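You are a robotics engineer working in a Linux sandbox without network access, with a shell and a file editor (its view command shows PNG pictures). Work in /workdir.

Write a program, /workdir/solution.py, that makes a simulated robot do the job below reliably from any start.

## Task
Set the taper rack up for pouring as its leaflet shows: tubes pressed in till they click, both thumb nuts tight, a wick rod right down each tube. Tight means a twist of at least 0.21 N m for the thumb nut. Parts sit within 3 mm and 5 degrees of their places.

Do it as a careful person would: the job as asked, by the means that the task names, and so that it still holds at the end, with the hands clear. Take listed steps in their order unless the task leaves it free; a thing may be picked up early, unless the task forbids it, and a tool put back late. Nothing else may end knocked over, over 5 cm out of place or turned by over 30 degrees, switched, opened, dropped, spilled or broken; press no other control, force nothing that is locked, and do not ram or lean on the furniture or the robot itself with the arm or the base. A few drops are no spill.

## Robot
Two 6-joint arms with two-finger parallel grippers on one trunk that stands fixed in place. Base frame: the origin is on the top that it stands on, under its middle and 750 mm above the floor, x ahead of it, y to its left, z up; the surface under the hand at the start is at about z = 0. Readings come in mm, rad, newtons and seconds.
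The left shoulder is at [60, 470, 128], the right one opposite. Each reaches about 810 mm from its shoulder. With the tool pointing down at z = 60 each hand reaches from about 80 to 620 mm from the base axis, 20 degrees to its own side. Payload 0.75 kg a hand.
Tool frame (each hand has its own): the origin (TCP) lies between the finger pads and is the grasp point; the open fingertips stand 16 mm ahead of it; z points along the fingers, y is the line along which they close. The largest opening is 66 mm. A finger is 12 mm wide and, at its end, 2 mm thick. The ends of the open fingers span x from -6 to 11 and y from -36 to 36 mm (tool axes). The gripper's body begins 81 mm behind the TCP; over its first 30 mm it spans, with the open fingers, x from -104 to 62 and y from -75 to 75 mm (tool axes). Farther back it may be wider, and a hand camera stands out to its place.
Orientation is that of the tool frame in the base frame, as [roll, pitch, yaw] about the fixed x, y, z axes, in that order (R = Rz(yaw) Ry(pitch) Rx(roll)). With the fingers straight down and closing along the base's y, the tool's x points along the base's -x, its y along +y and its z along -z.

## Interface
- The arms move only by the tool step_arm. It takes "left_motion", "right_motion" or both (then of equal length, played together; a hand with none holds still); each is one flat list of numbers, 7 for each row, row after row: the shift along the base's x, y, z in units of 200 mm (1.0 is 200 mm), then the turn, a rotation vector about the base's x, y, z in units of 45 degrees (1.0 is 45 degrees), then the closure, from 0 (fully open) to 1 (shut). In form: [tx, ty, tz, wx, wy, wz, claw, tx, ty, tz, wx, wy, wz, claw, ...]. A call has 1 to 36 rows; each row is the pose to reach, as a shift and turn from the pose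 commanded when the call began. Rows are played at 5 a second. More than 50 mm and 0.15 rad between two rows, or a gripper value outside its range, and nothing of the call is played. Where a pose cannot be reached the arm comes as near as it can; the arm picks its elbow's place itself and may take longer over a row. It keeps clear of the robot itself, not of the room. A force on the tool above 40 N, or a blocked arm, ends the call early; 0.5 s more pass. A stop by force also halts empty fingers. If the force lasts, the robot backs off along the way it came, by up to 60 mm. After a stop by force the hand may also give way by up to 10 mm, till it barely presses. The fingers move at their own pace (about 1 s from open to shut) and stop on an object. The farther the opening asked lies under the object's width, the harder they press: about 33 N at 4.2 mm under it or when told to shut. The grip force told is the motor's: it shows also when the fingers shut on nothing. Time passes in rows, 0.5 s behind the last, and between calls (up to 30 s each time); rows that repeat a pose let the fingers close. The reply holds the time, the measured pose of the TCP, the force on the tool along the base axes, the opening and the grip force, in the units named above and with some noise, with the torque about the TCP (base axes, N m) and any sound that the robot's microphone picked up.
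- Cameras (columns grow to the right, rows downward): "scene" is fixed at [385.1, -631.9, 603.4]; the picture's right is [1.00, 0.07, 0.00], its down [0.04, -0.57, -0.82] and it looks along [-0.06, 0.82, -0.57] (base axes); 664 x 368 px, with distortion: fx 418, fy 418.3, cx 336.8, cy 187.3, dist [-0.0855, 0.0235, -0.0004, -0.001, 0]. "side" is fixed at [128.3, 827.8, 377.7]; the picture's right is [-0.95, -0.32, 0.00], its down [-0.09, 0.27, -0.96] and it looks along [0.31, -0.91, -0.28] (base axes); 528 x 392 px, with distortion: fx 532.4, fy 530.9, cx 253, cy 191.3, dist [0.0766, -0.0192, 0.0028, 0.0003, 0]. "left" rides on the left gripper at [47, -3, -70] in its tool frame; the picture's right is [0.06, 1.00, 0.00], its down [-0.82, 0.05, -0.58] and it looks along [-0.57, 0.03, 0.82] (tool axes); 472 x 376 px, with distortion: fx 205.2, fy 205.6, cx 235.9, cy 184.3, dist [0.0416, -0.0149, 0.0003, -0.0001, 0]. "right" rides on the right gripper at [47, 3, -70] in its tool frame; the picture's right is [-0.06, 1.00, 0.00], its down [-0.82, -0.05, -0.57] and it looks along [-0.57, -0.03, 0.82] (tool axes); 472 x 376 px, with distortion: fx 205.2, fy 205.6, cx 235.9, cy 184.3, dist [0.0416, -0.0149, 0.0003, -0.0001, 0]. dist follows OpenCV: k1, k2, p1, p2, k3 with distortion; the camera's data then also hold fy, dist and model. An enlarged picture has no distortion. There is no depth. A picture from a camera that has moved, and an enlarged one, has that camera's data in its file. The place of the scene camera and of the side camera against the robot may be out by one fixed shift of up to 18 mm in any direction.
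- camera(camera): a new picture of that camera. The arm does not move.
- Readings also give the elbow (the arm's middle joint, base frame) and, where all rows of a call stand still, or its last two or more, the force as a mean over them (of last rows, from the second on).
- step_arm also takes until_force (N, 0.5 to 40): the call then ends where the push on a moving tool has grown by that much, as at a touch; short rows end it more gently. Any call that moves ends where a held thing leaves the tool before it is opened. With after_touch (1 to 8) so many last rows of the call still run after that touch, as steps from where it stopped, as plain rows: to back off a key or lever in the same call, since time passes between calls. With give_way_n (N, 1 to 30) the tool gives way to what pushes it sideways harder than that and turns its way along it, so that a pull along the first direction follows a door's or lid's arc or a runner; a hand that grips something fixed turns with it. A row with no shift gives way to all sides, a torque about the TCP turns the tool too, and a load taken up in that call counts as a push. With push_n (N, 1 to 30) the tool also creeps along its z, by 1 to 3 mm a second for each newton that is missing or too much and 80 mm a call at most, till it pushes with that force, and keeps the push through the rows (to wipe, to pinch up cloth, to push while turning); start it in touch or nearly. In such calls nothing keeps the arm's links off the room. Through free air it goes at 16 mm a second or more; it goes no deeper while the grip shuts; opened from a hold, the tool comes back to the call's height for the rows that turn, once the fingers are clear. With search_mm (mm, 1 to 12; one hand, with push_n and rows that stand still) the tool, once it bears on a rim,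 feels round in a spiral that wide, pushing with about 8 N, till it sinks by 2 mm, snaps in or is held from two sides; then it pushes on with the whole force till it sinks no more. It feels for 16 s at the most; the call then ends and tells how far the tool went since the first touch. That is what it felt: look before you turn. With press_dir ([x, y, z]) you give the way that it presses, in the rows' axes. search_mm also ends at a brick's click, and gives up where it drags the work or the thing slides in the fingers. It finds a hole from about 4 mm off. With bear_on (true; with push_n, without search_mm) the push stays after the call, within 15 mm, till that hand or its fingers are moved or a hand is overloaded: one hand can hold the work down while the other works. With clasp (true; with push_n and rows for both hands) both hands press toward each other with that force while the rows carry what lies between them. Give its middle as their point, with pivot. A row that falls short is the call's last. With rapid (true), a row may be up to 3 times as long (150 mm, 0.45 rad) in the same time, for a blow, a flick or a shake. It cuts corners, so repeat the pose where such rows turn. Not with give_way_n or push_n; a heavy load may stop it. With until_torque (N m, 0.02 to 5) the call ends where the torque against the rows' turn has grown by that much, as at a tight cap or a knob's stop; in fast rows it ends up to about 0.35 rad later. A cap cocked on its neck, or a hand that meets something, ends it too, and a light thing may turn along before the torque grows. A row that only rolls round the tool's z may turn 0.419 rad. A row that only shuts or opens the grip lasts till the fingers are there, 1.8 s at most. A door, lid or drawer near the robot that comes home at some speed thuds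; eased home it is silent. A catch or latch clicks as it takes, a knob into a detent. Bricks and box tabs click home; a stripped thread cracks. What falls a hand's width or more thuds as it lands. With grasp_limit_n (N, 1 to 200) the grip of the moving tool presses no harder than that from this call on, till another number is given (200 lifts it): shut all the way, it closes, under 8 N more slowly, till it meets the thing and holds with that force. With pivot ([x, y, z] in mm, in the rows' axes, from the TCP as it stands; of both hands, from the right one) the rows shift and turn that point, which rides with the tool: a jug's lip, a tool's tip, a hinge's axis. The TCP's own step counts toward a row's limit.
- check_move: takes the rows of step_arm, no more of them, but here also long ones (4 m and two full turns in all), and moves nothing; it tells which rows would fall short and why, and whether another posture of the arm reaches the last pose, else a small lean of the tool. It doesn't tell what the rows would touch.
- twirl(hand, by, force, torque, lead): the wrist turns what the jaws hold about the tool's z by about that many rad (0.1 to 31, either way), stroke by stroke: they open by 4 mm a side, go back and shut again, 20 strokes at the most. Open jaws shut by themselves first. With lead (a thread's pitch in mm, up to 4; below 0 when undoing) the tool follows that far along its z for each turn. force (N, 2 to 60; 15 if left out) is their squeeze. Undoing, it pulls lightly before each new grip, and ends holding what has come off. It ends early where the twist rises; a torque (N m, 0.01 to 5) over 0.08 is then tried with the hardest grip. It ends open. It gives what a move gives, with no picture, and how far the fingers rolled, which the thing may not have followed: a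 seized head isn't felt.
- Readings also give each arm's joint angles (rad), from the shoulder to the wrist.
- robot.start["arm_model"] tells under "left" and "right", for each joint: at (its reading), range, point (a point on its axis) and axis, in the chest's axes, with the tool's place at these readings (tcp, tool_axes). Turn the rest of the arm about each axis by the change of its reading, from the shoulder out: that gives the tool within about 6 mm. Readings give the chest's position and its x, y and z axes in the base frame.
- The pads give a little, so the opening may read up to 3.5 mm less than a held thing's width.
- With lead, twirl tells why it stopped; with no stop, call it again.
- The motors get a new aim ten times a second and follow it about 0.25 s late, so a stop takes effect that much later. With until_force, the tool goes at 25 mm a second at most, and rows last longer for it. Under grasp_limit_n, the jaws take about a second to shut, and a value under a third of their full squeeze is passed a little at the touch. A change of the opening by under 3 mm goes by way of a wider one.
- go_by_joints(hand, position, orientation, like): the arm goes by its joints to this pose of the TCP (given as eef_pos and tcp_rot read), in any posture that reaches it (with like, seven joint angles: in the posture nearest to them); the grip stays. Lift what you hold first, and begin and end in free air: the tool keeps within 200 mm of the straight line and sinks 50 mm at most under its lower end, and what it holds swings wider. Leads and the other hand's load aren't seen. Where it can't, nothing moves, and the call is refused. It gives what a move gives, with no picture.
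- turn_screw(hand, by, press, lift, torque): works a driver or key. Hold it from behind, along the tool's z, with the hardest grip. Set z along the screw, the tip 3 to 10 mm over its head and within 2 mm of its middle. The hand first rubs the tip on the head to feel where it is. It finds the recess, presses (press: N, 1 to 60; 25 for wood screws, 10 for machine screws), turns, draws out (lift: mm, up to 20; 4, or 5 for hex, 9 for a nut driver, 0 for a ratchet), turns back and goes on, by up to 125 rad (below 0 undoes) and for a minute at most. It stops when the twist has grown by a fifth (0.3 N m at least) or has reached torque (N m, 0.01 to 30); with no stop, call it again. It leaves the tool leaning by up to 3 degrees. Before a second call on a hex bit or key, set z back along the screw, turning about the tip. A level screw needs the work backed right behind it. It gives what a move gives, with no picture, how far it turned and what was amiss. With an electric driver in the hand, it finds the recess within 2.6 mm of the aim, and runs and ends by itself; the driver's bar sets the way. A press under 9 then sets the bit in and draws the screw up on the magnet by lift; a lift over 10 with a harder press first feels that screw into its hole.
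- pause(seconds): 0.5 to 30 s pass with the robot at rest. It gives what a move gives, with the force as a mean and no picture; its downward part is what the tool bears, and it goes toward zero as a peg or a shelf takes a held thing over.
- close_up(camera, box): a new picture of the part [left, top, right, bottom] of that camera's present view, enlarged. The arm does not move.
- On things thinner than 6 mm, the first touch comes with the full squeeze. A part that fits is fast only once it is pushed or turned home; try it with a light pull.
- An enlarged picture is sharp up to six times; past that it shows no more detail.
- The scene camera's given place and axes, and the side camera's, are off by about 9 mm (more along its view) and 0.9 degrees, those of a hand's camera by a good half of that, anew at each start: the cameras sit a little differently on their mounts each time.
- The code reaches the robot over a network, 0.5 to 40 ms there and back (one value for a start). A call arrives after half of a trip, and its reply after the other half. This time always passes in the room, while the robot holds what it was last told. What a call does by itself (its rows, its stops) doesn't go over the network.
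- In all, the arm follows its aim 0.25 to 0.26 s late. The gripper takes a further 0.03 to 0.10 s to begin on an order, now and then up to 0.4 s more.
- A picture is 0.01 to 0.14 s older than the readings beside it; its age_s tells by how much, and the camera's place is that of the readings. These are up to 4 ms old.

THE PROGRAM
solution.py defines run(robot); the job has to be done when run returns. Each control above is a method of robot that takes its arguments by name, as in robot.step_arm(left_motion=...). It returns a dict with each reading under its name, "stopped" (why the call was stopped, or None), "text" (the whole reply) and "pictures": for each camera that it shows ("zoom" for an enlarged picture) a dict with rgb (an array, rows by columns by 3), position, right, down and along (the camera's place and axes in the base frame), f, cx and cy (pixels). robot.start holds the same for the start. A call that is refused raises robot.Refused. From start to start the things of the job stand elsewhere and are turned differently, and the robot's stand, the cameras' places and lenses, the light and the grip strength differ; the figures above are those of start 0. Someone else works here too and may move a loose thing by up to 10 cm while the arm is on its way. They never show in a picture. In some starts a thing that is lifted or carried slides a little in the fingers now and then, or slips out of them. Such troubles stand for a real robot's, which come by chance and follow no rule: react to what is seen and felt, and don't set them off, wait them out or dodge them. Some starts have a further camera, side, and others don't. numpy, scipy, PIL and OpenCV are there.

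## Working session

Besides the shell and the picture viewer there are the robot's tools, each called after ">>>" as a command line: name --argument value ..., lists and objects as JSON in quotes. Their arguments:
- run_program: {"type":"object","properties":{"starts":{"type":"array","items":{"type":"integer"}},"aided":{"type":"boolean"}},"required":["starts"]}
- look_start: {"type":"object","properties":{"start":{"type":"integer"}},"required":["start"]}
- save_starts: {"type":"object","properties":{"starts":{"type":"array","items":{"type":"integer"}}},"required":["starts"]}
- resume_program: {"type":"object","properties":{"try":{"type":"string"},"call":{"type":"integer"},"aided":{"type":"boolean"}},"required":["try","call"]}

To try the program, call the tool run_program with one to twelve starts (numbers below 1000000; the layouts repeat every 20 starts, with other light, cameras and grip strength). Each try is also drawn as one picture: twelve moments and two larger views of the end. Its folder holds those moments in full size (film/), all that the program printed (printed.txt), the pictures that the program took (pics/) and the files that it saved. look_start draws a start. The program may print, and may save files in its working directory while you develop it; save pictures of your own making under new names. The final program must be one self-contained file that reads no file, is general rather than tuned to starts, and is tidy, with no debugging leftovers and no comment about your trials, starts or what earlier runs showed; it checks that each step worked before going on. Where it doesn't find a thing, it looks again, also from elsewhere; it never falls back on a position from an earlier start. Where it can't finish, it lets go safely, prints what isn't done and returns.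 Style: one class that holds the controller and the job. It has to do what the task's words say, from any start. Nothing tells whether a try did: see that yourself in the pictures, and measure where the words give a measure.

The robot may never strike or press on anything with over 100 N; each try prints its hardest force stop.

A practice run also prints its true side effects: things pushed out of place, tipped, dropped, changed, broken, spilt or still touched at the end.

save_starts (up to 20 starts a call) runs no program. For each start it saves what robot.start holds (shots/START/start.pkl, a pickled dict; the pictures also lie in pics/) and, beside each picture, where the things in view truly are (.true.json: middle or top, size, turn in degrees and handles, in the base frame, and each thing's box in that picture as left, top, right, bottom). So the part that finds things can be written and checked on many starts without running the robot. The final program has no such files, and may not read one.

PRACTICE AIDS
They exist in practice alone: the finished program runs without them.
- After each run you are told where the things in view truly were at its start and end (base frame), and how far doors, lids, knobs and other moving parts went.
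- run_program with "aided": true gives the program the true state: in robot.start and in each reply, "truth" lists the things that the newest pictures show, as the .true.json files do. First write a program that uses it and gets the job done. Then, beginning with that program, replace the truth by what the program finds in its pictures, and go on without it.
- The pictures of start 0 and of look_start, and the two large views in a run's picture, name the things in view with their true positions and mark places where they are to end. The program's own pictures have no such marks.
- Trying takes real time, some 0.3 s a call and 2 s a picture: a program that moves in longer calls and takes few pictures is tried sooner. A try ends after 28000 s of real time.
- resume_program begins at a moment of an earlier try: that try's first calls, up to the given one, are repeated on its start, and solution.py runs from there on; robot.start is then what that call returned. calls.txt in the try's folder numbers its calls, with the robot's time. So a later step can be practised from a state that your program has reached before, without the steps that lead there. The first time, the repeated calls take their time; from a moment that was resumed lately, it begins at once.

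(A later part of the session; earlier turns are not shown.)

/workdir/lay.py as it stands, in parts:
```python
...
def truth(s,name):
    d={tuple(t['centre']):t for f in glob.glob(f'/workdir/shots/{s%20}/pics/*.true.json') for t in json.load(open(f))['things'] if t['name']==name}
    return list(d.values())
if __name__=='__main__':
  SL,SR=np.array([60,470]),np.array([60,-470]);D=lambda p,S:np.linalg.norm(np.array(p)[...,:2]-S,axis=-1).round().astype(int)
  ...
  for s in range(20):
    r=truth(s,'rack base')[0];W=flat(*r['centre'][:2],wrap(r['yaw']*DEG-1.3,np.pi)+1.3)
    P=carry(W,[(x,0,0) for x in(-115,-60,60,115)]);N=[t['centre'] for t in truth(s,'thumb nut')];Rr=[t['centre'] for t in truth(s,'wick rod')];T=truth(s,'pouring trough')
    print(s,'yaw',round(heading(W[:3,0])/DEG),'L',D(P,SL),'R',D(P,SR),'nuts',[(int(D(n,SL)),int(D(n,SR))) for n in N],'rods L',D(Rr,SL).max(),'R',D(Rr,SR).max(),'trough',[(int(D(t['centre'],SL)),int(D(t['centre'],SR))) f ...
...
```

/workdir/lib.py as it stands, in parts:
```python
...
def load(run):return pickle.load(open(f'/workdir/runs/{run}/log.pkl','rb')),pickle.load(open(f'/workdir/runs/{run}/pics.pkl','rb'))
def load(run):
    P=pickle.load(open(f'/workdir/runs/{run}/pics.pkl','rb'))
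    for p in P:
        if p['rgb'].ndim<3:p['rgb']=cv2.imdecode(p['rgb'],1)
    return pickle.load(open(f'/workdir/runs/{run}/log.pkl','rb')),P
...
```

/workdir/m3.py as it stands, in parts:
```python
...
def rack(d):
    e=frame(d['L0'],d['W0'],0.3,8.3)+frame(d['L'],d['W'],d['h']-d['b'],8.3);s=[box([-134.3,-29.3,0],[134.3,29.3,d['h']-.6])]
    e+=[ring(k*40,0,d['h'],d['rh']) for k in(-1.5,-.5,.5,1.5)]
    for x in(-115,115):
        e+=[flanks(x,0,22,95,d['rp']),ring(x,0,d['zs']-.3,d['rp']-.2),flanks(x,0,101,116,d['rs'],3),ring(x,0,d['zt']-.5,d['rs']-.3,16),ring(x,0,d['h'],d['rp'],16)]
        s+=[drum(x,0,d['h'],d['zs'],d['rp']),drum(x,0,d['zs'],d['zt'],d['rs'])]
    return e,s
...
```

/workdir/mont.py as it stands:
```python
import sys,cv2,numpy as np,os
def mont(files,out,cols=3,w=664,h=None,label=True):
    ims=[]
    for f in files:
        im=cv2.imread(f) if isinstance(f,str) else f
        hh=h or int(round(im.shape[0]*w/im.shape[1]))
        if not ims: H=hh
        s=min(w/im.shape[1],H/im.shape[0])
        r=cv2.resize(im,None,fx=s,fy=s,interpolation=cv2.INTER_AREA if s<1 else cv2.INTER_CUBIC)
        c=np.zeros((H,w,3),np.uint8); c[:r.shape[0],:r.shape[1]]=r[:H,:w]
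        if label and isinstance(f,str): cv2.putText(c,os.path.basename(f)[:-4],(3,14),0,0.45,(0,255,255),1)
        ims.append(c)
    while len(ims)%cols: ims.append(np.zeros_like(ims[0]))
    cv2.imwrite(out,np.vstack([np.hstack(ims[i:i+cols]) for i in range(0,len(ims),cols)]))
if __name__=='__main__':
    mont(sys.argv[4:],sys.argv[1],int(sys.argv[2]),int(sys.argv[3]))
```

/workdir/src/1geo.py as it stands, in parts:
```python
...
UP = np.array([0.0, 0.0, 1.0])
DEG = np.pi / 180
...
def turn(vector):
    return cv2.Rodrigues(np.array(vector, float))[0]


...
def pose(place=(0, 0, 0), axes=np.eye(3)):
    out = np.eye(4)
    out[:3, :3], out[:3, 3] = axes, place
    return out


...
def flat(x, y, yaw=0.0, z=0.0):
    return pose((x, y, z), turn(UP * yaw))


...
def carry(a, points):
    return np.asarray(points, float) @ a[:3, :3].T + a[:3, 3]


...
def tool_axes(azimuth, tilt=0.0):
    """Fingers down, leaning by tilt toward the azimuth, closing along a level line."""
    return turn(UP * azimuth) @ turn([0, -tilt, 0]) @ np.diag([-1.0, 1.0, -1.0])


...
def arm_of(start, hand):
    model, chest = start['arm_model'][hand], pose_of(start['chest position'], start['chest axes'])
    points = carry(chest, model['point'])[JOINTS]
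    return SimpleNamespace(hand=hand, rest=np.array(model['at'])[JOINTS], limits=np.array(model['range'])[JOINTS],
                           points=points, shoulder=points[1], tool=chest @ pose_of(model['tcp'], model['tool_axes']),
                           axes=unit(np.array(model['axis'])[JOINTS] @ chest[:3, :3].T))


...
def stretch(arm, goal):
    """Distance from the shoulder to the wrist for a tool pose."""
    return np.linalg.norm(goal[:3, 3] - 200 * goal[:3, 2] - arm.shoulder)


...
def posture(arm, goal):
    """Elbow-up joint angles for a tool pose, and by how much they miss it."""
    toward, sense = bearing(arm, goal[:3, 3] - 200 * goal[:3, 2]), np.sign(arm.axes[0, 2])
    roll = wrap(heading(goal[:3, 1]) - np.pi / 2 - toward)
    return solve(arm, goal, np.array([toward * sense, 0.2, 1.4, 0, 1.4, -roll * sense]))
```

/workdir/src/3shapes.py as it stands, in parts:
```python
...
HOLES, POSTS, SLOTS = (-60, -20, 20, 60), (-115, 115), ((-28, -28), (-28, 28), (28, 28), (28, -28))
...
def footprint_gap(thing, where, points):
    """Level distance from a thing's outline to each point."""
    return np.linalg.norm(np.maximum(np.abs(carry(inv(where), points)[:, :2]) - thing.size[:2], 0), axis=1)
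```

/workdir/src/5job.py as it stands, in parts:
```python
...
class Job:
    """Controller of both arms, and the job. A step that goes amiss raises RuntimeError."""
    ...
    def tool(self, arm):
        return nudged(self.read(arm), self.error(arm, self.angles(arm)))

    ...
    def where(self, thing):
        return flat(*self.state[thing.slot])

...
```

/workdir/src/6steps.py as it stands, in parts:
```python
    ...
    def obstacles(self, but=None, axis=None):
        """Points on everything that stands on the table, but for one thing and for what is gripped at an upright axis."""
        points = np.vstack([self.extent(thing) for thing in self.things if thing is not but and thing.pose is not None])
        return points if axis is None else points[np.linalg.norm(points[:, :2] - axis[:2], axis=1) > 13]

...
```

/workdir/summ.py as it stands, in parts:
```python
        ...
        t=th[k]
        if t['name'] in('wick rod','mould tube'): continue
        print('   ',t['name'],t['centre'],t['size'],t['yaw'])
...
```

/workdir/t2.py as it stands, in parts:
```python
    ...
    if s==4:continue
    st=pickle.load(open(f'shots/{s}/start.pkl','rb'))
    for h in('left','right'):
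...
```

```bash
cd /workdir; export OMP_NUM_THREADS=1 OPENBLAS_NUM_THREADS=1; cat > t4.py <<'E'
from lay import *
st=pickle.load(open('shots/0/start.pkl','rb'))
for h in('left','right'):
    a=arm_of(st,h);print(h,a.limits.T,a.axes[5]@a.tool[:3,2],a.points)
a=arm_of(st,'right')
for d,z in((480,125),(480,270),(700,160),(700,250)):
  p=a.shoulder*(1,1,0)+(d*np.cos(1.),d*np.sin(1.),z)
  for tilt in(45,55,65):
    for off in(0,15,25,35):
      g=pose(p,tool_axes(1.+off*DEG,tilt*DEG)@turn(UP*np.pi));q,m=posture(a,g)
      print(d,z,tilt,off,'stretch %.0f'%stretch(a,g),q,'%.1f'%m)
E
python3 t4.py; python3 -c "
from lib import *
import cv2
im=cv2.imread('runs/016_start3/film/07_'+[f for f in __import__('os').listdir('runs/016_start3/film') if f.startswith('07')][0][3:]);print(im.shape)"; ls runs/016_start3/film
```

```text
left [[-3.05 -1.82  0.03 -3.05 -1.83 -3.05]
 [ 3.05  1.22  3.11  3.05  2.2   3.05]] -0.9999996771091078 [[ 59.61 470.02  79.9 ]
 [ 59.61 470.02 127.9 ]
 [112.72 448.15 428.4 ]
 [295.75 372.72 456.8 ]
 [387.27 334.96 471.  ]
 [385.97 335.65 366.3 ]]
right [[-3.05 -1.82  0.03 -3.05 -1.83 -3.05]
 [ 3.05  1.22  3.11  3.05  2.2   3.05]] 0.9999996819631731 [[  59.99 -469.98   79.9 ]
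 [  59.99 -469.98  127.9 ]
 [ 157.21 -281.94  348.7 ]
 [ 244.94 -112.3   408.  ]
 [ 288.81  -27.48  437.7 ]
 [ 288.01  -29.08  333.  ]]
480 125 45 0 stretch 366 [1.   0.08 2.04 0.01 0.24 2.95] 25.3
480 125 45 15 stretch 372 [0.89 0.1  2.01 0.76 0.38 2.15] 0.0
480 125 45 25 stretch 383 [0.83 0.13 1.97 0.9  0.54 1.86] 0.0
480 125 45 35 stretch 398 [0.78 0.18 1.9  0.94 0.7  1.68] 0.0
480 125 55 0 stretch 335 [ 1.    0.07  2.16  0.11 -0.05  2.95] 11.2
480 125 55 15 stretch 343 [0.87 0.09 2.13 1.58 0.32 1.33] 0.0
480 125 55 25 stretch 357 [0.79 0.13 2.08 1.43 0.52 1.33] 0.0
480 125 55 35 stretch 375 [0.73 0.18 2.   1.31 0.71 1.3 ] 0.0
480 125 65 0 stretch 310 [ 1.    0.09  2.26  0.01 -0.35  2.95] 27.8
480 125 65 15 stretch 319 [0.85 0.12 2.23 2.22 0.48 0.68] 0.0
480 125 65 25 stretch 335 [0.76 0.16 2.17 1.87 0.63 0.87] 0.0
480 125 65 35 stretch 357 [0.7  0.22 2.08 1.64 0.8  0.97] 0.0
480 270 45 0 stretch 442 [ 1.   -0.07  1.7   0.    0.72  2.95] 26.3
480 270 45 15 stretch 447 [ 0.89 -0.04  1.68  0.37  0.79  2.61] 0.0
480 270 45 25 stretch 456 [ 0.83 -0.01  1.63  0.54  0.9   2.33] 0.0
480 270 45 35 stretch 469 [0.78 0.05 1.57 0.65 1.04 2.11] 0.0
480 270 55 0 stretch 407 [ 1.   -0.13  1.86  0.    0.45  2.95] 25.3
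480 270 55 15 stretch 414 [ 0.87 -0.1   1.83  0.61  0.58  2.37] 0.0
480 270 55 25 stretch 425 [ 0.79 -0.06  1.78  0.81  0.74  2.07] 0.0
480 270 55 35 stretch 441 [0.73 0.01 1.71 0.91 0.93 1.88] 0.0
480 270 65 0 stretch 375 [ 1.   -0.16  2.    0.02  0.17  2.95] 25.1
480 270 65 15 stretch 383 [ 0.85 -0.13  1.97  1.09  0.42  1.9 ] 0.0
480 270 65 25 stretch 396 [ 0.76 -0.08  1.91  1.19  0.65  1.71] 0.0
480 270 65 35 stretch 415 [ 0.7  -0.01  1.83  1.21  0.88  1.6 ] 0.0
700 160 45 0 stretch 585 [1.   0.81 0.72 0.   0.82 2.95] 26.3
700 160 45 15 stretch 591 [0.93 0.85 0.64 0.29 0.9  2.72] 0.0
700 160 45 25 stretch 601 [0.9  0.95 0.46 0.43 1.06 2.52] 0.0
700 160 45 35 stretch 615 [0.86 1.12 0.13 0.5  1.36 2.45] 4.8
700 160 55 0 stretch 556 [1.   0.7  1.01 0.   0.46 2.95] 25.4
700 160 55 15 stretch 563 [0.92 0.74 0.95 0.52 0.58 2.5 ] 0.0
700 160 55 25 stretch 575 [0.87 0.8  0.84 0.69 0.75 2.25] 0.0
700 160 55 35 stretch 592 [0.84 0.91 0.62 0.77 0.97 2.13] 0.0
700 160 65 0 stretch 532 [1.   0.66 1.19 0.02 0.15 2.95] 25.7
700 160 65 15 stretch 540 [0.91 0.69 1.14 1.02 0.37 2.  ] 0.0
700 160 65 25 stretch 554 [0.86 0.75 1.03 1.1  0.59 1.85] 0.0
700 160 65 35 stretch 573 [0.81 0.84 0.85 1.09 0.82 1.81] 0.0
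700 250 45 0 stretch 618 [ 1.    0.98  0.13 -0.    1.27  2.95] 26.0
700 250 45 15 stretch 623 [0.93 0.97 0.13 0.23 1.28 2.84] 17.3
700 250 45 25 stretch 632 [0.9  0.98 0.13 0.37 1.33 2.65] 23.6
700 250 45 35 stretch 646 [0.86 0.99 0.13 0.48 1.39 2.48] 32.1
700 250 55 0 stretch 586 [1.   0.71 0.71 0.   0.77 2.95] 25.6
700 250 55 15 stretch 593 [0.92 0.76 0.61 0.36 0.87 2.7 ] 0.0
700 250 55 25 stretch 604 [0.87 0.9  0.35 0.52 1.08 2.53] 0.0
700 250 55 35 stretch 621 [0.84 1.01 0.13 0.63 1.26 2.42] 15.0
700 250 65 0 stretch 558 [1.   0.6  0.99 0.   0.41 2.95] 28.1
700 250 65 15 stretch 566 [0.91 0.64 0.92 0.63 0.56 2.43] 0.0
700 250 65 25 stretch 579 [0.86 0.72 0.79 0.81 0.75 2.22] 0.0
700 250 65 35 stretch 598 [0.81 0.86 0.52 0.88 1.   2.15] 0.0
(400, 640, 3)
00_0s.png
01_28s.png
02_56s.png
03_83s.png
04_100s.png
05_128s.png
06_154s.png
07_195s.png
08_229s.png
09_286s.png
10_337s.png
11_401s.png
```

View /workdir/runs/016_start3/film.png

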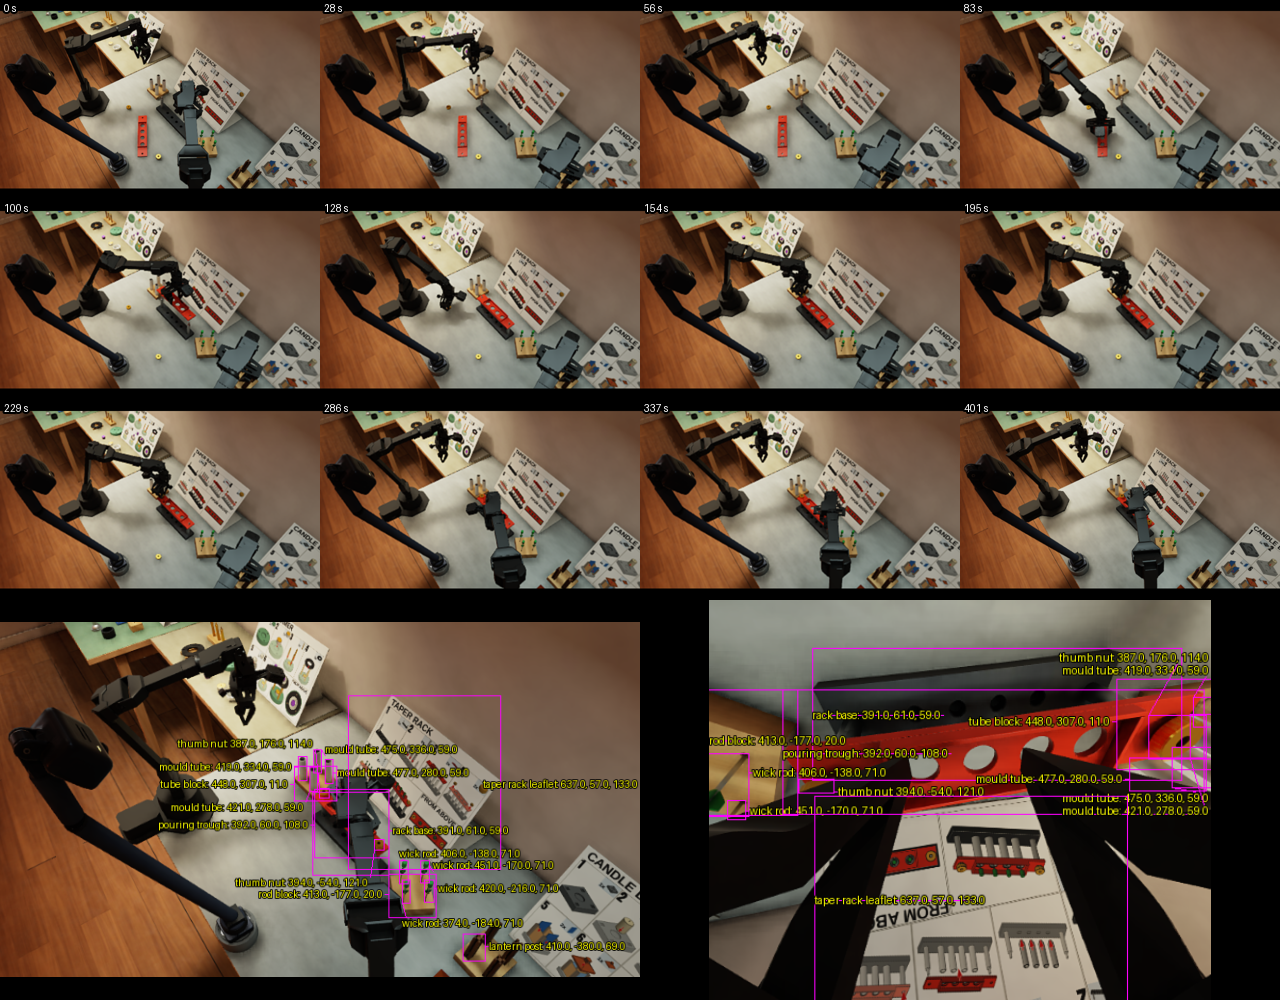

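```bash
cd /workdir; export OMP_NUM_THREADS=1 OPENBLAS_NUM_THREADS=1; cat > t5.py <<'E'
from lay import *
def fake(s):
    st=pickle.load(open(f'shots/{s}/start.pkl','rb'));j=Job(SimpleNamespace(start=st))
    def put(t,x,y,yaw):j.state[t.slot]=x,y,yaw*DEG;t.pose=j.where(t)
    for t,n in((j.rack,'rack base'),(j.trough,'pouring trough')):r=truth(s,n)[0];put(t,*r['centre'][:2],r['yaw'])
    for t,n in((j.tube_block,'mould tube'),(j.rod_block,'wick rod')):r=truth(s,n);put(t,*np.mean([q['centre'][:2] for q in r],0),r[0]['yaw'])
    for t,r in zip(j.nuts,truth(s,'thumb nut')):put(t,*r['centre'][:2],0)
    return j
def reach(arm,points):return np.linalg.norm(np.atleast_2d(points)[:,:2]-arm.shoulder[:2],axis=1)
def over(self,where):
    posts,holes=(carry(where,[(x,0,0) for x in xs]) for xs in (POSTS,HOLES));rods=self.where(self.rod_block)[:3,3]
    return np.array([np.min([reach(a,posts) for a in self.arms],0).max(),reach(self.left,holes).max(),np.min([np.maximum(reach(a,holes),reach(a,rods)+35) for a in self.arms],0).max()])
if __name__=='__main__':
  for s in range(20):
    j=fake(s);P=j.obstacles(but=j.rack);here=j.state[j.rack.slot];tm=[j.where(j.trough)[:3,3]]
    out=[over(j,flat(*here))]
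    for D,A in((45,27),(130,60)):
        C=[np.array([x,y,a*DEG]) for x in range(-130,131,10) for y in range(-130,131,10) for a in range(-60,61,6) if np.hypot(x,y)<=D and abs(a)<=A]
        cost=[np.maximum(over(j,flat(*(here+c)))-(535,590,635),0)@(2,1,1)+.12*np.hypot(*c[:2])+abs(c[2])/DEG*.2 for c in C]
        g0=footprint_gap(j.rack,flat(*here),P).min();t0=footprint_gap(j.rack,flat(*here),tm)[0]
        for k in np.argsort(cost):
            c=C[k]
            if min(footprint_gap(j.rack,flat(*(here+c*f)),P).min() for f in(.25,.5,.75,1))>=min(18,g0) and footprint_gap(j.rack,flat(*(here+c)),tm)[0]>=min(t0,65):break
        out+=[c*(1,1,1/DEG),over(j,flat(*(here+c)))]
    print(s,*[o.round().astype(int) for o in out],'gap %.0f trough %.0f'%(g0,t0))
E
python3 t5.py
```

```text
0 [554 588 704] [-40 -20  12] [528 588 660] [-70 -40   0] [479 582 634] gap 55 trough 263
1 [588 618 650] [-40 -10 -12] [531 600 632] [-60 -10  -6] [529 590 618] gap 68 trough 180
2 [524 570 647] [-10 -10   0] [510 573 634] [-10 -10   0] [510 573 634] gap 24 trough 142
3 [534 575 676] [-40 -20   6] [502 573 636] [-50 -20   0] [488 565 635] gap 34 trough 166
4 [537 557 697] [-30 -30   6] [501 570 654] [-50 -50  -6] [463 569 631] gap 26 trough 185
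5 [528 489 667] [0 0 0] [528 489 667] [0 0 0] [528 489 667] gap 37 trough 80
6 [579 581 699] [-20 -40 -12] [519 594 662] [-40 -70 -42] [519 586 635] gap 43 trough 71
7 [531 575 699] [-40 -10  24] [523 577 660] [-70 -10  42] [533 567 635] gap 27 trough 155
8 [540 552 693] [-20 -40  -6] [489 570 650] [-20 -60  -6] [473 588 633] gap 31 trough 129
9 [524 507 623] [0 0 0] [524 507 623] [0 0 0] [524 507 623] gap 46 trough 193
10 [579 587 667] [-30 -30 -24] [498 585 643] [-30 -40 -30] [483 590 637] gap 20 trough 84
11 [557 518 706] [-10  20   0] [535 496 706] [-70 -90 -48] [510 512 635] gap 33 trough 161
12 [624 585 692] [-40   0 -24] [557 551 692] [-50   0 -36] [537 538 693] gap 29 trough 73
13 [554 516 655] [-20   0   6] [531 497 650] [-40 -30 -54] [535 540 613] gap 26 trough 90
14 [541 567 679] [-20 -40  -6] [489 586 637] [-30 -40 -12] [477 578 635] gap 36 trough 160
15 [550 502 657] [-20  10   0] [530 481 657] [-20  10   0] [530 481 657] gap 39 trough 196
16 [532 481 707] [0 0 0] [532 481 707] [-90 -90 -42] [462 488 636] gap 47 trough 175
17 [520 556 691] [-30 -30  12] [488 574 646] [-30 -30  12] [488 574 646] gap 23 trough 92
18 [555 508 697] [-40 -20   6] [525 506 661] [-50 -20   0] [512 499 660] gap 31 trough 184
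19 [536 590 682] [-40 -20   0] [496 584 645] [-50 -30   0] [481 588 631] gap 57 trough 142
```

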